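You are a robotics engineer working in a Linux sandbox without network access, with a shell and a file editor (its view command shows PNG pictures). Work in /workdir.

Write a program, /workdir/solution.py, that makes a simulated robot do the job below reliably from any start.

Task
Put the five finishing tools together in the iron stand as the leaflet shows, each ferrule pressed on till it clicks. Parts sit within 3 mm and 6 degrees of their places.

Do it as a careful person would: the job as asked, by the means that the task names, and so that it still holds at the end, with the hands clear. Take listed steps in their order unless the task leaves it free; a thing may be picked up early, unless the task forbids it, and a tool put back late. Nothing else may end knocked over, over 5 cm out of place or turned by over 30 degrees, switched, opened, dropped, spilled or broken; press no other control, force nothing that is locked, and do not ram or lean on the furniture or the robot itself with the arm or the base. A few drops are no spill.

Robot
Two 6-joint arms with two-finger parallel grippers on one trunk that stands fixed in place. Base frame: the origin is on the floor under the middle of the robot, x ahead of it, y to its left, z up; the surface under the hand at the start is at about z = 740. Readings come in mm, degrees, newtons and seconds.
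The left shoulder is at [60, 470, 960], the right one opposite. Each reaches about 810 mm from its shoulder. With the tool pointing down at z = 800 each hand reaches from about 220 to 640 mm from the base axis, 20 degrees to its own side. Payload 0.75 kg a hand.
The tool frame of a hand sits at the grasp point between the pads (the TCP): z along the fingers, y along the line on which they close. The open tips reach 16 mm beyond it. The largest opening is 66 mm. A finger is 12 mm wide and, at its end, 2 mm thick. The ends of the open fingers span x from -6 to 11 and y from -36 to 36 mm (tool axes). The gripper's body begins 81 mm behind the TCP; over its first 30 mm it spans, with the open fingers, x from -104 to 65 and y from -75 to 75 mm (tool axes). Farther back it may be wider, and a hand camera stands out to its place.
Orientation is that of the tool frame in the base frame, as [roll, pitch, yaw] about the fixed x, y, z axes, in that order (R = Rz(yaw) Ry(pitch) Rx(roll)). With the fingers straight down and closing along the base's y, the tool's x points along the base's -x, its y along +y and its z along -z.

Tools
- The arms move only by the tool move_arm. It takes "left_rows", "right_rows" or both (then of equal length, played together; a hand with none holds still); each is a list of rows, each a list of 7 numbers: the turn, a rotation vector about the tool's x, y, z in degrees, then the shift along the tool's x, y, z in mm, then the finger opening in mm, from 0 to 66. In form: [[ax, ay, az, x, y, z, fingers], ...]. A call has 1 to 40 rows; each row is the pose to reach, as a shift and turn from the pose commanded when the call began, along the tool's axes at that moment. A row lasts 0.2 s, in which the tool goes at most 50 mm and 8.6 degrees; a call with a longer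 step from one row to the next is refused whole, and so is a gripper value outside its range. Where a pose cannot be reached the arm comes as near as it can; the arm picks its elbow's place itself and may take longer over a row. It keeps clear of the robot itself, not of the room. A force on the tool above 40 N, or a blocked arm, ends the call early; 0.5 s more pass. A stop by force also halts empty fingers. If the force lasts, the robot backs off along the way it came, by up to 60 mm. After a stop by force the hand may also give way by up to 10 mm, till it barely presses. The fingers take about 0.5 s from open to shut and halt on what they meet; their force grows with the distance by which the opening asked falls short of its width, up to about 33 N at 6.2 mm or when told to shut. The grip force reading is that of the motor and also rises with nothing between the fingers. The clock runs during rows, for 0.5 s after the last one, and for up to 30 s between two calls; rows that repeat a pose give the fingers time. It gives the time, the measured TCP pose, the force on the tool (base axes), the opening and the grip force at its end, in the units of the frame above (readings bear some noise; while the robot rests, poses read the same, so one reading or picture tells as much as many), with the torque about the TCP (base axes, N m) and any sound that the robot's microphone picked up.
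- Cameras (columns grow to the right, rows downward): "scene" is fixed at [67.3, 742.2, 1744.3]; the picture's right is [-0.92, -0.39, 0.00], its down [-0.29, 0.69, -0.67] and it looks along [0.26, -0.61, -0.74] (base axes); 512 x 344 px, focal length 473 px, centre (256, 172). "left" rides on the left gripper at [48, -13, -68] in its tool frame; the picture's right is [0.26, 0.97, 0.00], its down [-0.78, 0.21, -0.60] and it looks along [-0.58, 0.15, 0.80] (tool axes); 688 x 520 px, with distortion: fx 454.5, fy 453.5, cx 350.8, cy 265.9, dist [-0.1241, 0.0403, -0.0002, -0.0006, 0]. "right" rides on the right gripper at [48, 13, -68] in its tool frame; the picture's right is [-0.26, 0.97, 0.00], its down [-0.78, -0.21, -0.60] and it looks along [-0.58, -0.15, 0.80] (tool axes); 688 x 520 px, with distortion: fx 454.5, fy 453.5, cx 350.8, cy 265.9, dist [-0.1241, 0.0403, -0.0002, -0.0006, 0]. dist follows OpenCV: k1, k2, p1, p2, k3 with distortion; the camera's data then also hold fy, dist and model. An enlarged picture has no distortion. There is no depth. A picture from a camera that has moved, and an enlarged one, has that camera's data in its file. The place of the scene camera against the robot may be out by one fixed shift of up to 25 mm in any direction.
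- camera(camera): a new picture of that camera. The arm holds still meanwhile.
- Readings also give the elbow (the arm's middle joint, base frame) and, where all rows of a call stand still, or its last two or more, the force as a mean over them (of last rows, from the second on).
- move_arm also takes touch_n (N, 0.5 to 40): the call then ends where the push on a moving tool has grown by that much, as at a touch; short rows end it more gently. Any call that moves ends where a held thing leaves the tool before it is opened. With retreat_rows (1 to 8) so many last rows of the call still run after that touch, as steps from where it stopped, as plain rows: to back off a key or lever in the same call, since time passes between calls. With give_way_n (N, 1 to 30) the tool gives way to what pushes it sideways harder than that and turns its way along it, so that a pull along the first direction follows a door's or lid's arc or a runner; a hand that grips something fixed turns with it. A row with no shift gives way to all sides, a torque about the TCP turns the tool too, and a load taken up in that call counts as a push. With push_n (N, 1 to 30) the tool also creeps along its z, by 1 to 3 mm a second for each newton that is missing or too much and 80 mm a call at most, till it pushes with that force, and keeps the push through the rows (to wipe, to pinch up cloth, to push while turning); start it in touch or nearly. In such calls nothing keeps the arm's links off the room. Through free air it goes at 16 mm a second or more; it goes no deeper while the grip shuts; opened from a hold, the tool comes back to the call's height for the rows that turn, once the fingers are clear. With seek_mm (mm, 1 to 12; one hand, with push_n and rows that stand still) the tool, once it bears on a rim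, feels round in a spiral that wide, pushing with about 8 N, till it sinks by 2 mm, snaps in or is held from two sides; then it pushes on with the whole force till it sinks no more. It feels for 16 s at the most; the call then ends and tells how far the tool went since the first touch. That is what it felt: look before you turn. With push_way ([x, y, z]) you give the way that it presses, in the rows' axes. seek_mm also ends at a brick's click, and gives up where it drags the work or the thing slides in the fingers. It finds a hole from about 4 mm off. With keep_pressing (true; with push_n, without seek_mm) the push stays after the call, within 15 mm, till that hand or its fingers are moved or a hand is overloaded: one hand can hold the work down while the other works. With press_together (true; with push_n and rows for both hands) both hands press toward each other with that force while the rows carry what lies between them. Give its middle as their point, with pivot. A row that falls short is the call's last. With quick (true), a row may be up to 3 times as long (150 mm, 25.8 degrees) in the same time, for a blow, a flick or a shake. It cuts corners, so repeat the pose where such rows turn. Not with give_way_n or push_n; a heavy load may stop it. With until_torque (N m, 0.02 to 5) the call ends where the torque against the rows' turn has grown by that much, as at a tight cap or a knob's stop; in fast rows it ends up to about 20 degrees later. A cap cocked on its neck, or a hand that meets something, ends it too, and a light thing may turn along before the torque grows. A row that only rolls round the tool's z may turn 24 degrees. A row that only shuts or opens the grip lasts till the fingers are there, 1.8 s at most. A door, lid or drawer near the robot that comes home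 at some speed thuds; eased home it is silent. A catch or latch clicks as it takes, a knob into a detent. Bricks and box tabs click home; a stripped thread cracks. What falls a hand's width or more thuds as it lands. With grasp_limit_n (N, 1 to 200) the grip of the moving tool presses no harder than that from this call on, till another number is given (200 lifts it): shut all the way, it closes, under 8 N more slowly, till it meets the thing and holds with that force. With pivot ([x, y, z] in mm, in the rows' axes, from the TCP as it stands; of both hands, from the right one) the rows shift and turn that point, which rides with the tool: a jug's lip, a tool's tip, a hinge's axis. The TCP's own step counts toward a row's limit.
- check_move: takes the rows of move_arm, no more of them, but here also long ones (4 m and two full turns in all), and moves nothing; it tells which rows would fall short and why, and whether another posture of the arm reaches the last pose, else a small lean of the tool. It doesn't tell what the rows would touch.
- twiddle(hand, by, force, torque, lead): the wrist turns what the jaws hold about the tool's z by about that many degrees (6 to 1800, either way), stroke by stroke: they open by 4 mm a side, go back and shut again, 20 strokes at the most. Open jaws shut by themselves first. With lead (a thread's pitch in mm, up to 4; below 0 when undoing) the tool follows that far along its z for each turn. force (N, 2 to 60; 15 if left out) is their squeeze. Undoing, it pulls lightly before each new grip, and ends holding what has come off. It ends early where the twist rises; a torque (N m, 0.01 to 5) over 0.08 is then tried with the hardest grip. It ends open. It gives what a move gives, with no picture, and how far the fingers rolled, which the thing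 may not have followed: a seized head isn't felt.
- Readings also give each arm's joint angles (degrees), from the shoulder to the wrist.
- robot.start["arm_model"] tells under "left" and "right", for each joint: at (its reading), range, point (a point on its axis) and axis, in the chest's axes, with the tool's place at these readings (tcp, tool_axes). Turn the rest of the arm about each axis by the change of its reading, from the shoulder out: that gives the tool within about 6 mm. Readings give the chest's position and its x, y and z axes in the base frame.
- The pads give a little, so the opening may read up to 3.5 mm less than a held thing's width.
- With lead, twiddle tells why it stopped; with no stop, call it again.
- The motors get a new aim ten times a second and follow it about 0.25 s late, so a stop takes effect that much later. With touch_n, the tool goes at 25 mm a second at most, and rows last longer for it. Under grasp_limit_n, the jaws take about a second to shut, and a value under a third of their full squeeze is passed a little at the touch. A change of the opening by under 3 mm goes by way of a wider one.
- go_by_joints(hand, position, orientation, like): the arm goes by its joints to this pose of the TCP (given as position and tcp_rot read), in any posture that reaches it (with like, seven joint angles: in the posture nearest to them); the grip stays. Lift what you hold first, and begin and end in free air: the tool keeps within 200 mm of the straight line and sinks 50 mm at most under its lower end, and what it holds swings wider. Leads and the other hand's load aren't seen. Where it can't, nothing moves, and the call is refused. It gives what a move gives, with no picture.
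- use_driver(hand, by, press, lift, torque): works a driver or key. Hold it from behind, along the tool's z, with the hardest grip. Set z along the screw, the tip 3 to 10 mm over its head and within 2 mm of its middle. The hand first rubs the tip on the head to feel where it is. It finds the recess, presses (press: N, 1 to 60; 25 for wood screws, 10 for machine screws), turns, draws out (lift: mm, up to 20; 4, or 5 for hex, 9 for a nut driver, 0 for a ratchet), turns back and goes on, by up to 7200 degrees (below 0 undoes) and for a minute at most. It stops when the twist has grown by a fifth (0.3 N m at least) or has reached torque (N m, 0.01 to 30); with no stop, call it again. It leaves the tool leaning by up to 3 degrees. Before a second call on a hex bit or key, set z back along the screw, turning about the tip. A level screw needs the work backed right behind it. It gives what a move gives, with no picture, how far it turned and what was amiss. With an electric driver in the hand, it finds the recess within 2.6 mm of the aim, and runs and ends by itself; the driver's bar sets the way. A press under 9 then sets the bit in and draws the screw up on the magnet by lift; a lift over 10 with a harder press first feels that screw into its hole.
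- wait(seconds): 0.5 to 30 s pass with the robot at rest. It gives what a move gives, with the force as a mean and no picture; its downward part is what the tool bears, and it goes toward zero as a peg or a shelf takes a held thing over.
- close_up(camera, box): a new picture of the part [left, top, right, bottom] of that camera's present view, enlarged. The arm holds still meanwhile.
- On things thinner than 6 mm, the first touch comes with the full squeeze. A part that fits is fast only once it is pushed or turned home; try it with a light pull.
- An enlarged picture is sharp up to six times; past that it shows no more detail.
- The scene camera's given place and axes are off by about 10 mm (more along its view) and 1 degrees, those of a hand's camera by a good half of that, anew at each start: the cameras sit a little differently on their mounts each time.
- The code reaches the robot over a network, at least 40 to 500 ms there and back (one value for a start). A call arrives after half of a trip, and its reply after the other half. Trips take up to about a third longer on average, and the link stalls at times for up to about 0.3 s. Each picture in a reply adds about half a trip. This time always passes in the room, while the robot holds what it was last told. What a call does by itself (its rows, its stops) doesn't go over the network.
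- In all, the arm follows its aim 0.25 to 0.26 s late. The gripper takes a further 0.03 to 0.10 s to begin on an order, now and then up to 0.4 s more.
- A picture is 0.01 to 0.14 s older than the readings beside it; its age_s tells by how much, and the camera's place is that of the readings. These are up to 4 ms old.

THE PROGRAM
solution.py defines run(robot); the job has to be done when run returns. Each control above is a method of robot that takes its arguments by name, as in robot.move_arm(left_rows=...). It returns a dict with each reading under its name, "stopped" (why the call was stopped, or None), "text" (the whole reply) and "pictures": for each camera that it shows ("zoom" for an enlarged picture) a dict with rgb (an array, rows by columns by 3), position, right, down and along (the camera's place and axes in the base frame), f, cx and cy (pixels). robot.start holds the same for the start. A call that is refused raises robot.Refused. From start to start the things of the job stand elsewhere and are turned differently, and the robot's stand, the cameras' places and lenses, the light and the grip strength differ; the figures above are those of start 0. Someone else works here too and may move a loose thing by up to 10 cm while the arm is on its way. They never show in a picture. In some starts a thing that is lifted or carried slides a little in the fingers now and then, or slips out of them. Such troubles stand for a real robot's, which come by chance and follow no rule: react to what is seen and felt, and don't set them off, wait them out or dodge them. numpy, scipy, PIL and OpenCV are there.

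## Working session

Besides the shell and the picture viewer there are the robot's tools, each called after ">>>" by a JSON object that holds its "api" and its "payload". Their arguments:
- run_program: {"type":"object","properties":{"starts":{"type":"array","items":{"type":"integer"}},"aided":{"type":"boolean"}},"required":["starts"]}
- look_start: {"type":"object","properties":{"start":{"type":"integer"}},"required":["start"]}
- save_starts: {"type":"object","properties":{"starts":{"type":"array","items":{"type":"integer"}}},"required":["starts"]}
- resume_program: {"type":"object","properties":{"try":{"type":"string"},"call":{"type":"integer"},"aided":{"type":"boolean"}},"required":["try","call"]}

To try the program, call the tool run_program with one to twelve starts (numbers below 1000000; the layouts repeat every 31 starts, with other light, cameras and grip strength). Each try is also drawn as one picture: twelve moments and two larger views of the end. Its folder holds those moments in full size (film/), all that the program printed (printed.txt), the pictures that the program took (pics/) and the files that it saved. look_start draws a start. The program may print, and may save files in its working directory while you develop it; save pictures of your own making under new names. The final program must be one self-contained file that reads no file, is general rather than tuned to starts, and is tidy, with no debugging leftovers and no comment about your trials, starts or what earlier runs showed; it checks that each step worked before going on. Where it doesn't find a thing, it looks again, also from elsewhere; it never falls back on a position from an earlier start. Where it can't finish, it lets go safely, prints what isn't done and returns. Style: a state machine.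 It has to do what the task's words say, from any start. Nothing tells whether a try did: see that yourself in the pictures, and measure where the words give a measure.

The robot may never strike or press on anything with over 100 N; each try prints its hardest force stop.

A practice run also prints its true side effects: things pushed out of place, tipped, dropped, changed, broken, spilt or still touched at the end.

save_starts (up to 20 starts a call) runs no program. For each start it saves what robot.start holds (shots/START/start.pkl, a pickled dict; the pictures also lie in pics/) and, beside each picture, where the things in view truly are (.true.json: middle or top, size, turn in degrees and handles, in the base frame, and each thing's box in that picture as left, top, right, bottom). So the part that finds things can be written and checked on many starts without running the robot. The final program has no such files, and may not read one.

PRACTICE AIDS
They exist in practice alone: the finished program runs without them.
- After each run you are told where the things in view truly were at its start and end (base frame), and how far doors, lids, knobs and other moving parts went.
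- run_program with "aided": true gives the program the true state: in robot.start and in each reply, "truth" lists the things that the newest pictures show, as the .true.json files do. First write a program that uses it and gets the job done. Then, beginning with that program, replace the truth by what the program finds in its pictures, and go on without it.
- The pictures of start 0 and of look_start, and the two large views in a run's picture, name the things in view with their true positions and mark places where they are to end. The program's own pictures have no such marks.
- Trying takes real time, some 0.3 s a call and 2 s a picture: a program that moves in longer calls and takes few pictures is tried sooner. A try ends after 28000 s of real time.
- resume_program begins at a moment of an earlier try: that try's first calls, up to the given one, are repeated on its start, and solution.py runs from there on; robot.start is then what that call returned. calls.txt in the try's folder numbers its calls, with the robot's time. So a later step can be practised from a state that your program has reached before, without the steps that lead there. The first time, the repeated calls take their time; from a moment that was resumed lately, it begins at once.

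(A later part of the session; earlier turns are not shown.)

>>> {"api": "run_program", "payload": {"starts": [32,33,35,38,42,48,49,50,54,58]}}

```text
start 32: the program ran to its end; ended at 8 s after 4 calls; force stops 0; side effects: none; picture: runs/021_start32/film.png
truly, at the start (base frame, mm): iron tool stand middle [511.0, 54.0, 757.0], turned 91.0 degrees; red handle middle [453.0, 27.0, 785.0], turned 44.0 degrees; star head middle [410.0, -40.0, 749.0], turned -110.0 degrees; yellow handle middle [479.0, 271.0, 785.0], turned -82.0 degrees; ring head middle [575.0, -49.0, 748.0], turned 138.0 degrees; green handle middle [444.0, 128.0, 785.0], turned 112.0 degrees; bar head middle [573.0, -135.0, 762.0], turned 45.0 degrees; blue handle middle [581.0, 272.0, 785.0], turned 86.0 degrees; cross head middle [338.0, 108.0, 748.0], turned 30.0 degrees; white handle middle [358.0, 30.0, 785.0], turned 171.0 degrees; triangle head middle [563.0, -212.0, 750.0], turned 93.0 degrees; ferrule middle [313.0, -19.0, 747.0], turned -166.0 degrees; ferrule middle [395.0, -92.0, 747.0], turned 161.0 degrees; ferrule middle [631.0, -238.0, 747.0], turned 18.0 degrees; ferrule middle [574.0, 113.0, 747.0], turned -169.0 degrees; ferrule middle [360.0, -229.0, 747.0], turned 90.0 degrees
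truly, at the end (base frame, mm): iron tool stand middle [511.0, 54.0, 757.0], turned 91.0 degrees; red handle middle [453.0, 27.0, 785.0], turned 44.0 degrees; star head middle [410.0, -40.0, 749.0], turned -110.0 degrees; yellow handle middle [479.0, 271.0, 785.0], turned -82.0 degrees; ring head middle [575.0, -49.0, 748.0], turned 138.0 degrees; green handle middle [444.0, 128.0, 785.0], turned 112.0 degrees; bar head middle [573.0, -135.0, 762.0], turned 45.0 degrees; blue handle middle [581.0, 272.0, 785.0], turned 86.0 degrees; cross head middle [338.0, 108.0, 748.0], turned 30.0 degrees; white handle middle [358.0, 30.0, 785.0], turned 171.0 degrees; triangle head middle [563.0, -212.0, 750.0], turned 93.0 degrees; ferrule middle [313.0, -19.0, 747.0], turned -166.0 degrees; ferrule middle [395.0, -92.0, 747.0], turned 161.0 degrees; ferrule middle [631.0, -238.0, 747.0], turned 18.0 degrees; ferrule middle [574.0, 113.0, 747.0], turned -169.0 degrees; ferrule middle [360.0, -229.0, 747.0], turned 90.0 degrees

start 33: the program ran to its end; ended at 8 s after 4 calls; force stops 0; side effects: none; picture: runs/021_start33/film.png
truly, at the start (base frame, mm): iron tool stand middle [514.0, 38.0, 757.0], turned -91.0 degrees; red handle middle [449.0, 114.0, 785.0], turned -64.0 degrees; star head middle [606.0, -228.0, 749.0], turned -5.0 degrees; yellow handle middle [578.0, 224.0, 785.0], turned -41.0 degrees; ring head middle [257.0, -13.0, 748.0], turned 12.0 degrees; green handle middle [448.0, 230.0, 785.0], turned -108.0 degrees; bar head middle [569.0, -128.0, 746.0], turned -97.0 degrees; blue handle middle [429.0, 169.0, 785.0], turned -84.0 degrees; cross head middle [376.0, -31.0, 748.0], turned 176.0 degrees; white handle middle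 [415.0, 65.0, 785.0], turned 73.0 degrees; triangle head middle [509.0, -227.0, 750.0], turned 61.0 degrees; ferrule middle [339.0, 53.0, 747.0], turned -171.0 degrees; ferrule middle [580.0, 107.0, 747.0], turned -154.0 degrees; ferrule middle [377.0, 286.0, 747.0], turned -133.0 degrees; ferrule middle [358.0, -267.0, 747.0], turned -116.0 degrees; ferrule middle [375.0, 119.0, 747.0], turned -133.0 degrees
truly, at the end (base frame, mm): iron tool stand middle [514.0, 38.0, 757.0], turned -91.0 degrees; red handle middle [449.0, 114.0, 785.0], turned -64.0 degrees; star head middle [606.0, -228.0, 749.0], turned -5.0 degrees; yellow handle middle [578.0, 224.0, 785.0], turned -41.0 degrees; ring head middle [257.0, -13.0, 748.0], turned 12.0 degrees; green handle middle [448.0, 230.0, 785.0], turned -108.0 degrees; bar head middle [569.0, -128.0, 746.0], turned -97.0 degrees; blue handle middle [429.0, 169.0, 785.0], turned -84.0 degrees; cross head middle [376.0, -31.0, 748.0], turned 176.0 degrees; white handle middle [415.0, 65.0, 785.0], turned 73.0 degrees; triangle head middle [509.0, -227.0, 750.0], turned 61.0 degrees; ferrule middle [339.0, 53.0, 747.0], turned -171.0 degrees; ferrule middle [580.0, 107.0, 747.0], turned -154.0 degrees; ferrule middle [358.0, -267.0, 747.0], turned -116.0 degrees; ferrule middle [375.0, 119.0, 747.0], turned -133.0 degrees; tool leaflet middle [682.0, 30.0, 887.0], turned -90.0 degrees

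start 35: the program ran to its end; ended at 7 s after 4 calls; force stops 0; side effects: none; picture: runs/021_start35/film.png
truly, at the start (base frame, mm): iron tool stand middle [512.0, 122.0, 757.0], turned -88.0 degrees; red handle middle [324.0, 344.0, 785.0], turned 10.0 degrees; star head middle [405.0, 101.0, 749.0], turned 75.0 degrees; yellow handle middle [554.0, 415.0, 785.0], turned -49.0 degrees; ring head middle [535.0, -26.0, 748.0], turned 12.0 degrees; green handle middle [446.0, 250.0, 785.0], turned 79.0 degrees; bar head middle [409.0, -153.0, 746.0], turned -178.0 degrees; blue handle middle [385.0, 346.0, 785.0], turned 134.0 degrees; cross head middle [405.0, 167.0, 748.0], turned 85.0 degrees; white handle middle [644.0, 382.0, 785.0], turned -12.0 degrees; triangle head middle [333.0, -118.0, 750.0], turned 162.0 degrees; ferrule middle [509.0, 313.0, 747.0], turned -82.0 degrees; ferrule middle [271.0, -20.0, 747.0], turned -64.0 degrees; ferrule middle [584.0, 116.0, 747.0], turned 96.0 degrees; ferrule middle [315.0, 152.0, 747.0], turned 84.0 degrees; ferrule middle [355.0, 220.0, 747.0], turned 96.0 degrees
truly, at the end (base frame, mm): iron tool stand middle [512.0, 122.0, 757.0], turned -88.0 degrees; red handle middle [324.0, 344.0, 785.0], turned 10.0 degrees; star head middle [405.0, 101.0, 749.0], turned 75.0 degrees; yellow handle middle [554.0, 415.0, 785.0], turned -49.0 degrees; ring head middle [535.0, -26.0, 748.0], turned 12.0 degrees; green handle middle [446.0, 250.0, 785.0], turned 79.0 degrees; bar head middle [409.0, -153.0, 746.0], turned -178.0 degrees; blue handle middle [385.0, 346.0, 785.0], turned 134.0 degrees; cross head middle [405.0, 167.0, 748.0], turned 85.0 degrees; white handle middle [644.0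, 382.0, 785.0], turned -12.0 degrees; triangle head middle [333.0, -118.0, 750.0], turned 162.0 degrees; ferrule middle [509.0, 313.0, 747.0], turned -82.0 degrees; ferrule middle [271.0, -20.0, 747.0], turned -64.0 degrees; ferrule middle [584.0, 116.0, 747.0], turned 96.0 degrees; ferrule middle [315.0, 152.0, 747.0], turned 84.0 degrees; ferrule middle [355.0, 220.0, 747.0], turned 96.0 degrees

start 38: the program ran to its end; ended at 8 s after 4 calls; force stops 0; side effects: none; picture: runs/021_start38/film.png
truly, at the start (base frame, mm): iron tool stand middle [510.0, 30.0, 757.0], turned -90.0 degrees; red handle middle [573.0, 51.0, 785.0], turned 13.0 degrees; star head middle [437.0, -13.0, 749.0], turned -32.0 degrees; yellow handle middle [423.0, 55.0, 785.0], turned -66.0 degrees; ring head middle [281.0, 75.0, 748.0], turned -143.0 degrees; green handle middle [422.0, 264.0, 785.0], turned 164.0 degrees; bar head middle [293.0, -132.0, 750.0], turned -171.0 degrees; blue handle middle [454.0, 135.0, 785.0], turned -172.0 degrees; cross head middle [353.0, -56.0, 748.0], turned -81.0 degrees; white handle middle [318.0, 236.0, 785.0], turned 111.0 degrees; triangle head middle [519.0, -242.0, 750.0], turned -48.0 degrees; ferrule middle [534.0, 245.0, 747.0], turned -146.0 degrees; ferrule middle [297.0, -164.0, 747.0], turned 108.0 degrees; ferrule middle [558.0, 188.0, 747.0], turned -151.0 degrees; ferrule middle [332.0, 90.0, 747.0], turned -115.0 degrees; ferrule middle [582.0, 143.0, 747.0], turned -82.0 degrees
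truly, at the end (base frame, mm): iron tool stand middle [510.0, 30.0, 757.0], turned -90.0 degrees; red handle middle [573.0, 51.0, 785.0], turned 13.0 degrees; star head middle [437.0, -13.0, 749.0], turned -32.0 degrees; yellow handle middle [423.0, 55.0, 785.0], turned -66.0 degrees; green handle middle [422.0, 264.0, 785.0], turned 164.0 degrees; bar head middle [293.0, -132.0, 750.0], turned -171.0 degrees; blue handle middle [454.0, 135.0, 785.0], turned -172.0 degrees; cross head middle [353.0, -56.0, 748.0], turned -81.0 degrees; white handle middle [318.0, 236.0, 785.0], turned 111.0 degrees; triangle head middle [519.0, -242.0, 750.0], turned -48.0 degrees; ferrule middle [534.0, 245.0, 747.0], turned -146.0 degrees; ferrule middle [297.0, -164.0, 747.0], turned 108.0 degrees; ferrule middle [558.0, 188.0, 747.0], turned -151.0 degrees; ferrule middle [332.0, 90.0, 747.0], turned -115.0 degrees; ferrule middle [582.0, 143.0, 747.0], turned -82.0 degrees; tool leaflet middle [683.0, 42.0, 887.0], turned -90.0 degrees

start 42: the program ran to its end; ended at 8 s after 4 calls; force stops 0; side effects: none; picture: runs/021_start42/film.png
truly, at the start (base frame, mm): iron tool stand middle [513.0, 241.0, 757.0], turned 175.0 degrees; red handle middle [601.0, 308.0, 785.0], turned 103.0 degrees; star head middle [561.0, -186.0, 749.0], turned -102.0 degrees; yellow handle middle [382.0, 163.0, 785.0], turned 112.0 degrees; ring head middle [544.0, -134.0, 748.0], turned 85.0 degrees; green handle middle [522.0, 178.0, 785.0], turned -179.0 degrees; bar head middle [395.0, -48.0, 746.0], turned 1.0 degrees; blue handle middle [379.0, 375.0, 785.0], turned -142.0 degrees; cross head middle [421.0, -161.0, 748.0], turned -169.0 degrees; white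 handle middle [453.0, 370.0, 785.0], turned 163.0 degrees; triangle head middle [506.0, 34.0, 750.0], turned -23.0 degrees; ferrule middle [592.0, 168.0, 747.0], turned -95.0 degrees; ferrule middle [548.0, 133.0, 747.0], turned 75.0 degrees; ferrule middle [502.0, 307.0, 747.0], turned 89.0 degrees; ferrule middle [597.0, 105.0, 747.0], turned -119.0 degrees; ferrule middle [500.0, 128.0, 747.0], turned -165.0 degrees
truly, at the end (base frame, mm): iron tool stand middle [513.0, 241.0, 757.0], turned 175.0 degrees; red handle middle [601.0, 308.0, 785.0], turned 103.0 degrees; star head middle [561.0, -186.0, 749.0], turned -102.0 degrees; yellow handle middle [382.0, 163.0, 785.0], turned 112.0 degrees; ring head middle [544.0, -134.0, 748.0], turned 85.0 degrees; green handle middle [522.0, 178.0, 785.0], turned -179.0 degrees; bar head middle [395.0, -48.0, 746.0], turned 1.0 degrees; blue handle middle [379.0, 375.0, 785.0], turned -142.0 degrees; cross head middle [421.0, -161.0, 748.0], turned -169.0 degrees; white handle middle [453.0, 370.0, 785.0], turned 163.0 degrees; triangle head middle [506.0, 34.0, 750.0], turned -23.0 degrees; ferrule middle [548.0, 133.0, 747.0], turned 75.0 degrees; ferrule middle [502.0, 307.0, 747.0], turned 89.0 degrees; ferrule middle [597.0, 105.0, 747.0], turned -119.0 degrees; ferrule middle [500.0, 128.0, 747.0], turned -165.0 degrees; head block middle [550.0, -70.0, 754.0], turned -90.0 degrees

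start 48: the program ran to its end; ended at 8 s after 4 calls; force stops 0; side effects: none; picture: runs/021_start48/film.png
truly, at the start (base frame, mm): iron tool stand middle [611.0, 62.0, 757.0], turned 82.0 degrees; red handle middle [666.0, 406.0, 785.0], turned -125.0 degrees; star head middle [490.0, -51.0, 749.0], turned -105.0 degrees; yellow handle middle [334.0, 244.0, 785.0], turned -56.0 degrees; ring head middle [470.0, -198.0, 748.0], turned 36.0 degrees; green handle middle [537.0, 200.0, 785.0], turned 109.0 degrees; bar head middle [323.0, -98.0, 746.0], turned -123.0 degrees; blue handle middle [586.0, 246.0, 785.0], turned 152.0 degrees; cross head middle [377.0, 5.0, 748.0], turned 157.0 degrees; white handle middle [530.0, 264.0, 785.0], turned -21.0 degrees; triangle head middle [523.0, 51.0, 750.0], turned -39.0 degrees; ferrule middle [576.0, 349.0, 747.0], turned 61.0 degrees; ferrule middle [425.0, 95.0, 747.0], turned -105.0 degrees; ferrule middle [680.0, -213.0, 747.0], turned -147.0 degrees; ferrule middle [493.0, 121.0, 747.0], turned 150.0 degrees; ferrule middle [529.0, 309.0, 747.0], turned 84.0 degrees
truly, at the end (base frame, mm): iron tool stand middle [611.0, 62.0, 757.0], turned 82.0 degrees; red handle middle [666.0, 406.0, 785.0], turned -125.0 degrees; star head middle [490.0, -51.0, 749.0], turned -105.0 degrees; yellow handle middle [334.0, 244.0, 785.0], turned -56.0 degrees; ring head middle [470.0, -198.0, 748.0], turned 36.0 degrees; green handle middle [537.0, 200.0, 785.0], turned 109.0 degrees; bar head middle [323.0, -98.0, 746.0], turned -123.0 degrees; blue handle middle [586.0, 246.0, 785.0], turned 152.0 degrees; cross head middle [377.0, 5.0, 748.0], turned 157.0 degrees; white handle middle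 [530.0, 264.0, 785.0], turned -21.0 degrees; triangle head middle [523.0, 51.0, 750.0], turned -39.0 degrees; ferrule middle [576.0, 349.0, 747.0], turned 61.0 degrees; ferrule middle [425.0, 95.0, 747.0], turned -105.0 degrees; ferrule middle [680.0, -213.0, 747.0], turned -147.0 degrees; ferrule middle [493.0, 121.0, 747.0], turned 150.0 degrees; ferrule middle [529.0, 309.0, 747.0], turned 84.0 degrees

start 49: the program ran to its end; ended at 8 s after 4 calls; force stops 0; side effects: none; picture: runs/021_start49/film.png
truly, at the start (base frame, mm): iron tool stand middle [510.0, 30.0, 757.0], turned -90.0 degrees; red handle middle [410.0, 243.0, 785.0], turned 114.0 degrees; star head middle [579.0, -252.0, 749.0], turned -111.0 degrees; yellow handle middle [436.0, 134.0, 785.0], turned -98.0 degrees; ring head middle [370.0, 142.0, 748.0], turned -5.0 degrees; green handle middle [616.0, 294.0, 785.0], turned -173.0 degrees; bar head middle [666.0, -214.0, 746.0], turned -170.0 degrees; blue handle middle [486.0, 204.0, 785.0], turned -102.0 degrees; cross head middle [326.0, -80.0, 748.0], turned -70.0 degrees; white handle middle [376.0, 26.0, 785.0], turned -103.0 degrees; triangle head middle [561.0, -48.0, 750.0], turned -179.0 degrees; ferrule middle [428.0, 324.0, 747.0], turned -123.0 degrees; ferrule middle [305.0, 28.0, 747.0], turned 154.0 degrees; ferrule middle [410.0, -44.0, 747.0], turned -5.0 degrees; ferrule middle [503.0, -273.0, 747.0], turned 97.0 degrees; ferrule middle [290.0, 151.0, 747.0], turned -5.0 degrees
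truly, at the end (base frame, mm): iron tool stand middle [510.0, 30.0, 757.0], turned -90.0 degrees; red handle middle [410.0, 243.0, 785.0], turned 114.0 degrees; star head middle [579.0, -252.0, 749.0], turned -111.0 degrees; yellow handle middle [436.0, 134.0, 785.0], turned -98.0 degrees; ring head middle [370.0, 142.0, 748.0], turned -5.0 degrees; green handle middle [616.0, 294.0, 785.0], turned -173.0 degrees; bar head middle [666.0, -214.0, 746.0], turned -170.0 degrees; blue handle middle [486.0, 204.0, 785.0], turned -102.0 degrees; cross head middle [326.0, -80.0, 748.0], turned -70.0 degrees; white handle middle [376.0, 26.0, 785.0], turned -103.0 degrees; triangle head middle [561.0, -48.0, 750.0], turned -179.0 degrees; ferrule middle [428.0, 324.0, 747.0], turned -123.0 degrees; ferrule middle [305.0, 28.0, 747.0], turned 154.0 degrees; ferrule middle [410.0, -44.0, 747.0], turned -5.0 degrees; ferrule middle [290.0, 151.0, 747.0], turned -5.0 degrees; tool leaflet middle [682.0, 30.0, 887.0], turned -90.0 degrees

start 50: the program ran to its end; ended at 9 s after 4 calls; force stops 0; side effects: none; picture: runs/021_start50/film.png
truly, at the start (base frame, mm): iron tool stand middle [527.0, 75.0, 757.0], turned -76.0 degrees; red handle middle [615.0, 41.0, 785.0], turned -152.0 degrees; star head middle [341.0, 74.0, 749.0], turned 59.0 degrees; yellow handle middle [648.0, 332.0, 785.0], turned -53.0 degrees; ring head middle [434.0, -28.0, 748.0], turned 9.0 degrees; green handle middle [314.0, 327.0, 785.0], turned 124.0 degrees; bar head middle [630.0, 142.0, 746.0], turned -83.0 degrees; blue handle middle [397.0, 262.0, 785.0], turned 178.0 degrees; cross head middle [524.0, -169.0, 748.0], turned 43.0 degrees; white handle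 middle [302.0, 175.0, 785.0], turned 164.0 degrees; triangle head middle [617.0, -24.0, 750.0], turned -165.0 degrees; ferrule middle [439.0, 286.0, 747.0], turned 168.0 degrees; ferrule middle [531.0, 280.0, 747.0], turned 47.0 degrees; ferrule middle [623.0, -188.0, 747.0], turned -84.0 degrees; ferrule middle [312.0, -118.0, 747.0], turned -4.0 degrees; letter m type middle [485.0, 420.0, 752.0], turned -90.0 degrees
truly, at the end (base frame, mm): iron tool stand middle [527.0, 75.0, 757.0], turned -76.0 degrees; red handle middle [615.0, 41.0, 785.0], turned -152.0 degrees; star head middle [341.0, 74.0, 749.0], turned 59.0 degrees; yellow handle middle [648.0, 332.0, 785.0], turned -53.0 degrees; ring head middle [434.0, -28.0, 748.0], turned 9.0 degrees; green handle middle [314.0, 327.0, 785.0], turned 124.0 degrees; bar head middle [630.0, 142.0, 746.0], turned -83.0 degrees; blue handle middle [397.0, 262.0, 785.0], turned 178.0 degrees; cross head middle [524.0, -169.0, 748.0], turned 43.0 degrees; white handle middle [302.0, 175.0, 785.0], turned 164.0 degrees; triangle head middle [617.0, -24.0, 750.0], turned -165.0 degrees; ferrule middle [439.0, 286.0, 747.0], turned 168.0 degrees; ferrule middle [421.0, 209.0, 747.0], turned -131.0 degrees; ferrule middle [531.0, 280.0, 747.0], turned 47.0 degrees; ferrule middle [623.0, -188.0, 747.0], turned -84.0 degrees; ferrule middle [312.0, -118.0, 747.0], turned -4.0 degrees
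truly, parts that move: brown mailer left inner wall turns from 90 (shut) to 0 (open) degrees: -0 at the start, -0 to -0 on the way, -0 at the end

start 54: the program ran to its end; ended at 8 s after 4 calls; force stops 0; side effects: none; picture: runs/021_start54/film.png
truly, at the start (base frame, mm): iron tool stand middle [341.0, -84.0, 757.0], turned 173.0 degrees; red handle middle [447.0, 237.0, 785.0], turned 124.0 degrees; star head middle [412.0, 130.0, 749.0], turned -2.0 degrees; yellow handle middle [580.0, -42.0, 785.0], turned -9.0 degrees; ring head middle [546.0, 34.0, 748.0], turned 69.0 degrees; green handle middle [626.0, 321.0, 785.0], turned 61.0 degrees; bar head middle [518.0, -47.0, 746.0], turned -107.0 degrees; blue handle middle [535.0, 288.0, 785.0], turned 124.0 degrees; cross head middle [554.0, -264.0, 748.0], turned -74.0 degrees; white handle middle [487.0, 107.0, 785.0], turned -143.0 degrees; triangle head middle [355.0, -238.0, 750.0], turned 132.0 degrees; ferrule middle [510.0, 186.0, 747.0], turned -67.0 degrees; ferrule middle [537.0, 118.0, 747.0], turned 171.0 degrees; ferrule middle [351.0, 116.0, 747.0], turned 74.0 degrees; ferrule middle [313.0, 76.0, 747.0], turned 96.0 degrees; ferrule middle [554.0, 165.0, 747.0], turned 33.0 degrees
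truly, at the end (base frame, mm): iron tool stand middle [341.0, -84.0, 757.0], turned 173.0 degrees; red handle middle [447.0, 237.0, 785.0], turned 124.0 degrees; star head middle [412.0, 130.0, 749.0], turned -2.0 degrees; yellow handle middle [580.0, -42.0, 785.0], turned -9.0 degrees; ring head middle [546.0, 34.0, 748.0], turned 69.0 degrees; green handle middle [626.0, 321.0, 785.0], turned 61.0 degrees; bar head middle [518.0, -47.0, 746.0], turned -107.0 degrees; blue handle middle [535.0, 288.0, 785.0], turned 124.0 degrees; white handle middle [487.0, 107.0, 785.0], turned -143.0 degrees; triangle head middle [355.0, -238.0, 750.0], turned 132.0 degrees; ferrule middle [510.0, 186.0, 747.0], turned -67.0 degrees; ferrule middle [537.0, 118.0, 747.0], turned 171.0 degrees; ferrule middle [351.0, 116.0, 747.0], turned 74.0 degrees; ferrule middle [313.0, 76.0, 747.0], turned 96.0 degrees; ferrule middle [554.0, 165.0, 747.0], turned 33.0 degrees; tool leaflet middle [685.0, -8.0, 887.0], turned -90.0 degrees

start 58: the program ran to its end; ended at 8 s after 4 calls; force stops 0; side effects: none; picture: runs/021_start58/film.png
truly, at the start (base frame, mm): iron tool stand middle [538.0, 82.0, 757.0], turned -91.0 degrees; red handle middle [468.0, 18.0, 785.0], turned -148.0 degrees; star head middle [462.0, -216.0, 749.0], turned -124.0 degrees; yellow handle middle [609.0, 364.0, 785.0], turned 53.0 degrees; ring head middle [398.0, -76.0, 748.0], turned -70.0 degrees; green handle middle [398.0, 358.0, 785.0], turned 167.0 degrees; bar head middle [643.0, -191.0, 746.0], turned 15.0 degrees; blue handle middle [412.0, 154.0, 785.0], turned 49.0 degrees; cross head middle [630.0, 147.0, 748.0], turned 0.0 degrees; white handle middle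 [355.0, 53.0, 785.0], turned 83.0 degrees; triangle head middle [392.0, -155.0, 750.0], turned -176.0 degrees; ferrule middle [624.0, 31.0, 747.0], turned 33.0 degrees; ferrule middle [338.0, 159.0, 747.0], turned -61.0 degrees; ferrule middle [462.0, 117.0, 747.0], turned -66.0 degrees; ferrule middle [592.0, -27.0, 747.0], turned 75.0 degrees; ferrule middle [364.0, 246.0, 747.0], turned 66.0 degrees
truly, at the end (base frame, mm): iron tool stand middle [538.0, 82.0, 757.0], turned -91.0 degrees; red handle middle [468.0, 18.0, 785.0], turned -148.0 degrees; star head middle [462.0, -216.0, 749.0], turned -124.0 degrees; yellow handle middle [609.0, 364.0, 785.0], turned 53.0 degrees; ring head middle [398.0, -76.0, 748.0], turned -70.0 degrees; green handle middle [398.0, 358.0, 785.0], turned 167.0 degrees; bar head middle [643.0, -191.0, 746.0], turned 15.0 degrees; blue handle middle [412.0, 154.0, 785.0], turned 49.0 degrees; cross head middle [630.0, 147.0, 748.0], turned 0.0 degrees; white handle middle [355.0, 53.0, 785.0], turned 83.0 degrees; triangle head middle [392.0, -155.0, 750.0], turned -176.0 degrees; ferrule middle [624.0, 31.0, 747.0], turned 33.0 degrees; ferrule middle [338.0, 159.0, 747.0], turned -61.0 degrees; ferrule middle [462.0, 117.0, 747.0], turned -66.0 degrees; ferrule middle [592.0, -27.0, 747.0], turned 75.0 degrees; ferrule middle [364.0, 246.0, 747.0], turned 66.0 degrees
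```

```bash
cd /workdir; cat runs/021_start32/log.txt | tail -30; cat runs/021_start32/printed.txt; cat runs/021_start32/calls.txt; cat dev/devlog.py
```

```text
[0 t0 c0] BEGIN 
[2 t4 c0] SURVEY 
[4 t8 c0] CRASH Traceback (most recent call last):
  File "solution.py", line 2532, in run
    try: _J[0]=Job(_Spy(robot)); _J[0].run()
                                 ~~~~~~~~~^^
  File "solution.py", line 2073, in run
    state = state()
  File "solution.py", line 2486, in new
    try: r=old(s,*a,**k)
           ~~~^^^^^^^^^^
  File "solution.py", line 2139, in survey
    shots.append(self.survey_view())
                 ~~~~~~~~~~~~~~~~^^
  File "solution.py", line 2124, in survey_view
    shot = self.look(thorough)
  File "solution.py", line 1790, in look
    hand.read(reply)
    ~~~~~~~~~^^^^^^^
  File "solution.py", line 416, in read
    coarse = np.delete(value("joint angles"), 2) * self.signs * DEG
                       ~~~~~^^^^^^^^^^^^^^^^
  File "solution.py", line 415, in <lambda>
    value = lambda name: np.array(reply[f"{self.side}_{name}"], float)
                                  ~~~~~^^^^^^^^^^^^^^^^^^^^^^^
KeyError: 'left_joint angles'

[4 t8 c0] END real 0 min, rss 110 MB
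1 1.9 s go_by_joints
2 3.9 s go_by_joints
3 7.9 s move_arm
4 8.0 s camera
# ---- development logger ----
import pickle as _pk, time as _tm, traceback as _tb, os as _os, resource as _rs
cv2.setNumThreads(1)
np.set_printoptions(precision=1,suppress=True,linewidth=200,floatmode='fixed')
_LOG=[None]; _N=[0,0,0.0]; _U=np.array([1,1,1,DEG,DEG,DEG]); _T0=[0]; _F=[None]; _CAP=float(_os.environ.get('CAP',75*60)); _CALLS=3200
class _Out(BaseException): pass
def _log(*a):
    if _LOG[0] is None: _LOG[0]=open('log.txt','w')
    print(f'[{_N[0]} t{_N[2]:.0f} c{_tm.process_time():.0f}]',*a,file=_LOG[0],flush=True)
class _P(_pk.Pickler):
    def persistent_id(s,o):
        if isinstance(o,Kind) and o.name!='fingers': return ('kind',o.name)
        if isinstance(o,type) and o.__module__==__name__: return ('class',o.__name__)
        if isinstance(o,Chart): return ('chart',0)
        if isinstance(o,Picture): return ('lens',0)
        if isinstance(o,_Spy): return ('robot',0)
class _Spy:
    def __init__(s,r): s.r=r; s.start=r.start; s.Refused=r.Refused; _T0[0]=_now()
    def __getattr__(s,n):
        def f(**k):
            _N[0]+=1
            if _N[0]>_CALLS or _now()-_T0[0]>_CAP or _os.path.exists('/workdir/tmp/STOP'): raise _Out()
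            try: r=getattr(s.r,n)(**k)
            except s.Refused as e: _log('REFUSED',n,str(e)[:200]); raise
            _N[2]=r.get('time',_N[2]); _F[0]=r
            if r.get('stopped'): _log('STOPPED',str(r['stopped'])[:150])
            if 'heard' in r['text']: _log('HEARD',r['text'][r['text'].index('heard'):].split('\n')[0][:80])
            return r
        return f
def _wrap(cls,name,before=None,after=None):
    old=getattr(cls,name)
    def new(s,*a,**k):
        if before: before(s,*a,**k)
        try: r=old(s,*a,**k)
        except Mishap as e:
            if not hasattr(e,'told'): e.told=1; _log('MISHAP',name,e)
            raise
        if after: after(s,r,*a,**k)
        return r
    new.__name__=name; setattr(cls,name,new)
def _snap(w,hand,data):
    _N[1]+=1; _os.makedirs('snap',exist_ok=True); w._before={t:t.pose for t in w.things}
    d={k:v for k,v in data.items() if k!='rgb'}; d['png']=cv2.imencode('.png',np.ascontiguousarray(data['rgb']))[1]
    with open(f'snap/{_N[1]}.pkl','wb') as f: _P(f).dump((w,hand,d))
    if getattr(w,'_chart',None)!=id(w.chart):
        w._chart=id(w.chart); np.savez_compressed('chart.npz',clutter=w.chart.clutter,wall=w.chart.wall.astype(np.float16))
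def _short(t): return (t.colour or t.kind.name)[:4]+('*' if t.holder else '^' if t.fitted else '')
def _dig(w,sh,hand,data):
    _log(f' pic{_N[1]}','wide' if sh.picture.dist.any() else 'zoom',hand.side[0],' '.join(f'{_short(t)}:'+(f'{f.agreement:.2f}/{norm((t.pose-w._before[t])[:3,3]):.1f}' if f else 'x%d'%t.misses) for t,f in sh.fits.items() if f or t.misses or t.holder))
    del w._before
_wrap(World,'digest',_snap,_dig)
_wrap(World,'forget',lambda w,t:_log('  forget',t.name,t.middle))
_wrap(Belief,'add',lambda b,t,c:isinstance(t,Thing) and _log('  new',t.name,t.middle,f'tilt {np.arccos(np.clip(t.pose[2,2],-1,1))/DEG:.0f}'))
_wrap(World,'identify',None,lambda w,r,sh,h:_log('  ident',h.name,h.middle,h.close_looks,'|',' '.join(f'{v:.1f}' for v in h.likeness.values())))
def _part(j): return j.part.name+str(j.part.middle) if j.part else ''
for _n in 'begin survey find_stand search choose weigh_up relay fit doubt_stand seat release check mend review recover finish'.split():
    _wrap(Job,_n,lambda j,_n=_n:_log(_n.upper(),j.slot and slot_name(*j.slot) if _n in('fit','mend') else [slot_name(*s) for s in j.missing()] if _n=='search' else f'depth {j.depth():.1f}' if _n in('seat','release') else ''))
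def _g(g): return f'lean {np.arccos(-g[2,2])/DEG:.0f}{"f" if g[2,0]>0 else ""} cant {np.arcsin(g[2,1])/DEG:.0f}'
_wrap(Job,'pick_up',lambda j:_log('PICK',_part(j),j.pick.hand.side,f'cost {j.pick.cost:.1f}',_g(j.pick.grasp),'slot' if j.slot else 'FETCH'))
_wrap(Job,'choose_turn',None,lambda j,r:_log(f'  turn cost {r:.1f}',_g(inv(j.hand.load.local)),'pinch at',apply(inv(j.hand.load.local),PINCH)))
def _off(j,s):
    o=inv(j.planned_place(*s))@j.fitted[s].pose; f=s[0].fold
    return f'{o[:3,3]} tilt {np.arccos(min(o[2,2],1))/DEG:.1f}'+(f' yaw {wrap(heading(o[:2,0]),2*np.pi/f)/DEG:.1f}' if f else '')
_wrap(Job,'fault',None,lambda j,r,s:_log('  fault',slot_name(*s),r,_off(j,s)))
_wrap(Worker,'steer',lambda j,*a:setattr(j,'_n',_N[0]),lambda j,r,T,p,w,n:n>4 and _log('  steer',f'{excess(w@j.miss(T,p)):.1f}',_N[0]-j._n,j.miss(T,p)/_U))
_wrap(Worker,'press',None,lambda j,r,T,s,t:_log(f'  press {s:.1f} went {r:.1f}',j.miss(T,j.hand.load.local[:3,3])/_U,'F',np.array(_F[0][j.hand.side+'_ft_force'])))
_wrap(Worker,'travel',None,lambda j,r,q,*a:abs(j.hand.q-q).max()>2*DEG and _log('  travel miss',(j.hand.q-q)/DEG,q/DEG))
_wrap(Worker,'grip',None,lambda j,r,*a:_log('  width',j.hand.width))
_wrap(Worker,'set_down',lambda j,T:_log('  set down',T[:3,3]))
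_J=[None]; _NU=[None]
def _nudge(h,r,change,free=True):
    j=_J[0]
    if not free and h.load and j.turn is not None and change[1] and not change[[0,2,3,4,5]].any() and sys._getframe(2).f_code.co_name=='enter':
        _log('  dip' if change[1]>0 else '  lift',(j.part.pose-j.goal())[:3,3]-j.part.kind.depth*UP)
    if _NU[0] is None: _NU[0]=open('nudges.txt','w')
    print(_N[0],h.side[0],int(free),*np.round(np.r_[h._q0,change,h.q-h._q0,h.trim]/DEG,3),file=_NU[0],flush=True)
import sys
_wrap(Arm,'nudge',lambda h,*a:setattr(h,'_q0',h.q),_nudge)
def run(robot):
    try: _J[0]=Job(_Spy(robot)); _J[0].run()
    except _Out: _log('CAPPED')
    except Exception: _log('CRASH',_tb.format_exc())
    _log('END',f'real {(_now()-_T0[0])/60:.0f} min, rss {_rs.getrusage(0).ru_maxrss/1000:.0f} MB')
```

```bash
cd /workdir; wc -l src/*; cat src/a_math.py src/d_arm.py
```

```text
   108 src/a_math.py
    87 src/b_shape.py
   142 src/c_view.py
   161 src/d_arm.py
   184 src/e_models.py
   191 src/f_belief.py
   258 src/g_fit.py
   340 src/h_find.py
   249 src/i_plan.py
   295 src/j_skill.py
   414 src/k_job.py
  2429 total
import itertools
from dataclasses import dataclass
from functools import cached_property, lru_cache
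from types import SimpleNamespace

import cv2
import numpy as np
from scipy.spatial import ConvexHull
from scipy.spatial.transform import Rotation

DEG = np.pi / 180
UP = np.array([0.0, 0.0, 1.0])
TABLE = 740.0


# ---------------------------------------------------------------------------------------------------------------------
# Rigid motions (4 x 4 matrices, mm and radians)
# ---------------------------------------------------------------------------------------------------------------------

def rot(vector):
    return cv2.Rodrigues(np.asarray(vector, float).reshape(3))[0]


def rotvec(R):
    angle = np.arccos(np.clip((np.trace(R) - 1) / 2, -1, 1))
    if angle > 3.0:
        return cv2.Rodrigues(np.ascontiguousarray(R))[0].ravel()
    return np.array([R[2, 1] - R[1, 2], R[0, 2] - R[2, 0], R[1, 0] - R[0, 1]]) / (2 * np.sinc(angle / np.pi))


def rx(a):
    c, s = np.cos(a), np.sin(a)
    return np.array([[1, 0, 0], [0, c, -s], [0, s, c]])


def ry(a):
    c, s = np.cos(a), np.sin(a)
    return np.array([[c, 0, s], [0, 1, 0], [-s, 0, c]])


def rz(a):
    c, s = np.cos(a), np.sin(a)
    return np.array([[c, -s, 0], [s, c, 0], [0, 0, 1]])


def pose(R=None, p=(0, 0, 0)):
    T = np.eye(4)
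    if R is not None:
        T[:3, :3] = R
    T[:3, 3] = p
    return T


def spin(axis, angle, origin=(0, 0, 0)):
    """Poses at an origin, turned about the x, y or z axis (0, 1, 2) by any array of angles."""
    i, j = (axis + 1) % 3, (axis + 2) % 3
    T = np.zeros((*np.shape(angle), 4, 4)) + pose(None, origin)
    T[..., i, i] = T[..., j, j] = np.cos(angle)
    T[..., j, i] = np.sin(angle)
    T[..., i, j] = -T[..., j, i]
    return T


def inv(T):
    return np.linalg.inv(T)


def apply(T, points):
    """One point or a list of points, moved by one pose or by each of many."""
    points = np.asarray(points, float)
    origin = T[..., :3, 3] if points.ndim == 1 else T[..., None, :3, 3]
    return points @ np.swapaxes(T[..., :3, :3], -1, -2) + origin


def shifted(T, shift):
    return pose(None, shift) @ T


def nudged(T, step):
    """T shifted by step[:3] and turned about its own origin by step[3:], both in the axes of its parent."""
    return pose(rot(step[3:]) @ T[:3, :3], T[:3, 3] + step[:3])


def gap(A, B):
    """The step that nudges A onto B."""
    return np.r_[B[:3, 3] - A[:3, 3], rotvec(B[:3, :3] @ A[:3, :3].T)]


def norm(v):
    return np.linalg.norm(v, axis=-1)


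def unit(v):
    return v / np.maximum(norm(v), 1e-12)[..., None]


def wrap(angle, period=2 * np.pi):
    return (angle + period / 2) % period - period / 2


def heading(v):
    return np.arctan2(v[1], v[0])


def turn_onto(a, b):
    """The least rotation that takes direction a to direction b."""
    axis = np.cross(a, b)
    return rot(unit(axis) * np.arctan2(norm(axis), a @ b))
# ---------------------------------------------------------------------------------------------------------------------
# The arms: waist, shoulder, elbow, forearm roll, wrist and tool roll
# ---------------------------------------------------------------------------------------------------------------------

SHOULDERS = {"left": (60, 470, 960), "right": (60, -470, 960)}
UPPER_ARM, FOREARM, HAND = (59.55, 0, 300), 300.0, 199.73
JOINTS = [(2, (0, 0, 0)), (1, (0, 0, 0)), (1, UPPER_ARM), (2, (0, 0, FOREARM)), (1, (0, 0, 0)), (2, (0, 0, HAND))]
LOWEST = np.array([-130, -70, 20, -173, 6, -173]) * DEG
HIGHEST = np.array([130, 71, 160, 173, 123, 173]) * DEG
PLAY = np.array([0.3, 0.75, 0.42, 0.15, 0.17, 0.25]) * DEG          # how far friction lets each joint trail its aim
SCATTER = np.array([0.08, 0.12, 0.25, 0.08, 0.05, 0.1]) * DEG       # how much more a joint misses when it is driven
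SAG = np.array([[0, 0, 0], [1.0, 0.5, 0.2], [0, 0.7, 0.15], [0, 0, 2.3], [0, 0, 0.7], [0, 0, 0]]) * DEG
OPEN = 66.0


def links(base, q):
    frames = [base]
    for k, (axis, origin) in enumerate(JOINTS):
        frames.append(frames[-1] @ spin(axis, q[..., k], origin))
    return frames[1:]


def joints_for(base, T):
    """The joint angles that put the tool at one pose or at each of many; NaN where that is too far."""
    T = inv(base) @ T
    wrist = T[..., :3, 3] - HAND * T[..., :3, 2]
    upper, crank = norm(UPPER_ARM), np.arctan2(UPPER_ARM[0], UPPER_ARM[2])
    cosine = (norm(wrist) ** 2 - upper ** 2 - FOREARM ** 2) / (2 * upper * FOREARM)
    bend = np.arccos(np.where(abs(cosine) <= 1, cosine, np.nan))
    waist = np.arctan2(wrist[..., 1], wrist[..., 0])
    lean = np.arctan2(norm(wrist[..., :2]), wrist[..., 2])
    lean = lean - np.arctan2(FOREARM * np.sin(bend), upper + FOREARM * cosine)
    M = spin(1, -lean - bend) @ spin(2, -waist) @ T
    return np.stack([waist, lean - crank, bend + crank, np.arctan2(M[..., 1, 2], M[..., 0, 2]),
                     np.arccos(np.clip(M[..., 2, 2], -1, 1)), np.arctan2(M[..., 2, 1], -M[..., 2, 0])], -1)


def within_limits(q, margin=0.0):
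    return ((q > LOWEST + margin) & (q < HIGHEST - margin)).all(-1)


def jacobian(frames):
    """How each joint nudges the tool."""
    axes = np.array([frame[:3, axis] for frame, (axis, _) in zip(frames, JOINTS)])
    levers = np.array([frames[-1][:3, 3] - frame[:3, 3] for frame in frames])
    return np.c_[np.cross(axes, levers), axes].T


def sag(q):
    """How far gravity pulls each joint off its aim."""
    frames = links(np.eye(4), q)
    spans = np.diff([frames[k][..., :3, 3] for k in (1, 2, 3, 5)], axis=0) / FOREARM
    axes = np.stack([frame[..., :3, axis] for frame, (axis, _) in zip(frames, JOINTS)])
    return np.einsum("js,j...x,s...x->...j", SAG, axes, np.cross(UP, spans))


class Arm:
    """Drives one arm to joint readings. A joint trails its aim by its sag, by its play and by a rest that is learnt."""

    def __init__(self, robot, side):
        self.robot, self.side = robot, side
        self.base = pose(None, SHOULDERS[side])
        self.signs = np.array([-1, 1, 1, -1, 1, -1] if side == "left" else [1] * 6)
        self.aim = None                     # the commanded tool pose
        self.way = np.zeros(6)              # which way each joint was last driven
        self.trim = np.zeros(6)
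        self.opening = OPEN
        self.clicks = 0
        self.read(robot.start)

    def read(self, reply):
        value = lambda name: np.array(reply[f"{self.side}_{name}"], float)
        coarse = np.delete(value("joint angles"), 2) * self.signs * DEG
        frames = links(self.base, coarse)
        tool = pose(Rotation.from_euler("xyz", value("tcp_rot") * DEG).as_matrix(), value("position"))
        weights = np.repeat([1 / 0.06, 1 / (0.06 * DEG)], 3)
        A = np.r_[jacobian(frames) * weights[:, None], np.eye(6) / (0.03 * DEG)]
        self.q = coarse + np.linalg.lstsq(A, np.r_[gap(frames[-1], tool) * weights, np.zeros(6)], rcond=None)[0]
        self.width = float(value("grip_width"))
        self.clicks += any(sound in reply["text"] for sound in ("snap", "click"))

    def aim_for(self, q, way):
        return links(self.base, q - sag(q) - self.trim + PLAY * way)[-1]

    def jump(self, q):
        """Goes by the robot's own joint move, after which the commanded pose is known."""
        aim = self.aim_for(q, 0)
        like = np.insert(q * self.signs / DEG, 2, 0)
        angles = Rotation.from_matrix(aim[:3, :3]).as_euler("xyz", degrees=True)
        self.read(self.robot.go_by_joints(hand=self.side, position=aim[:3, 3].tolist(), orientation=angles.tolist(),
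                                          like=like.tolist()))
        self.aim = aim

    def send(self, aims, opening=None):
        """Commands tool poses, one a row. Tells whether all of them ran."""
        self.opening = self.opening if opening is None else float(opening)
        rows = [[*(rotvec(T[:3, :3]) / DEG), *T[:3, 3], self.opening] for T in inv(self.aim) @ np.array(aims)]
        reply = self.robot.move_arm(**{f"{self.side}_rows": np.round(rows, 4).tolist()})
        self.aim = aims[-1]
        self.read(reply)
        return not reply["stopped"]

    def follow(self, legs, pace=32.0):
        """Runs along legs, each a list of joint waypoints, at most so many mm a row and slower at each leg's ends."""
        aims, before = [], self.q
        for leg in legs:
            path = np.r_[[before], leg]
            fine = np.concatenate([np.linspace(a, b, 8, endpoint=False) for a, b in zip(path, path[1:])] + [path[-1:]])
            tools = links(self.base, fine)[-1]
            strides = [max(norm(s[:3]), 260 * norm(s[3:]), 1e-6) for s in map(gap, tools, tools[1:])]
            marks = np.r_[0, np.cumsum(strides)]
            count = int(marks[-1] / pace) + 1
            speeds = np.ones(1) if marks[-1] < pace / 3 else np.r_[0.3, 0.7, np.ones(count - 1), 0.6, 0.2]
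            for q in np.array([np.interp(np.cumsum(speeds) / speeds.sum() * marks[-1], marks, c) for c in fine.T]).T:
                self.way = np.where(abs(q - before) > 0.02 * DEG, np.sign(q - before), self.way)
                aims.append(self.aim_for(q, self.way))
                before = q
        aims = spaced(self.aim, aims) + aims[-1:]
        done = all(self.send(aims[k:k + 40]) for k in range(0, len(aims), 40))
        self.learn(before, 0.5 * done)
        return done

    def nudge(self, change, free=True):
        """Turns some joints a little; the others are aimed at the middle of their play, where they stay put."""
        goal = self.q + change
        self.way = np.sign(change)
        done = self.send(spaced(self.aim, [self.aim_for(goal, self.way)]))
        self.learn(goal, 0.25 * (done and free))
        return done

    def learn(self, goal, share):
        self.trim = np.clip(self.trim + share * (self.q - goal), -1.0 * DEG, 1.0 * DEG)

    def set_fingers(self, opening):
        """Moves the fingers while the arm rests in the middle of its play."""
        return self.nudge(np.zeros(6), False) and self.send([self.aim] * 2, opening)

    def regain(self, shift):
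        """After a stop the commanded pose is not known: gets clear by a shift (tool axes) and commands it anew."""
        self.read(self.robot.move_arm(**{f"{self.side}_rows": [[0, 0, 0, *map(float, shift), self.opening]] * 2}))
        self.jump(self.q)


def cheapest_change(J, error):
    """The joint change that best removes a weighted error, counting the scatter of each joint that is driven."""
    options = []
    for chosen in itertools.product((0, 1), repeat=6):
        A = J * chosen
        change = np.linalg.solve(A.T @ A + np.eye(6) / (3 * DEG) ** 2, A.T @ error) * chosen
        options.append((norm(error - A @ change) ** 2 + ((A * SCATTER) ** 2).sum(), change))
    return min(options[1:], key=lambda option: option[0])[1]


def spaced(start, aims):
    """The aims, with more between them where a row would be too long."""
    result = []
    for a, b in zip([start, *aims], aims):
        step = gap(a, b)
        count = int(max(norm(step[:3]) / 48, norm(step[3:]) / (8.3 * DEG))) + 1
        result += [nudged(a, step * k / count) for k in range(1, count + 1)]
    return result
```

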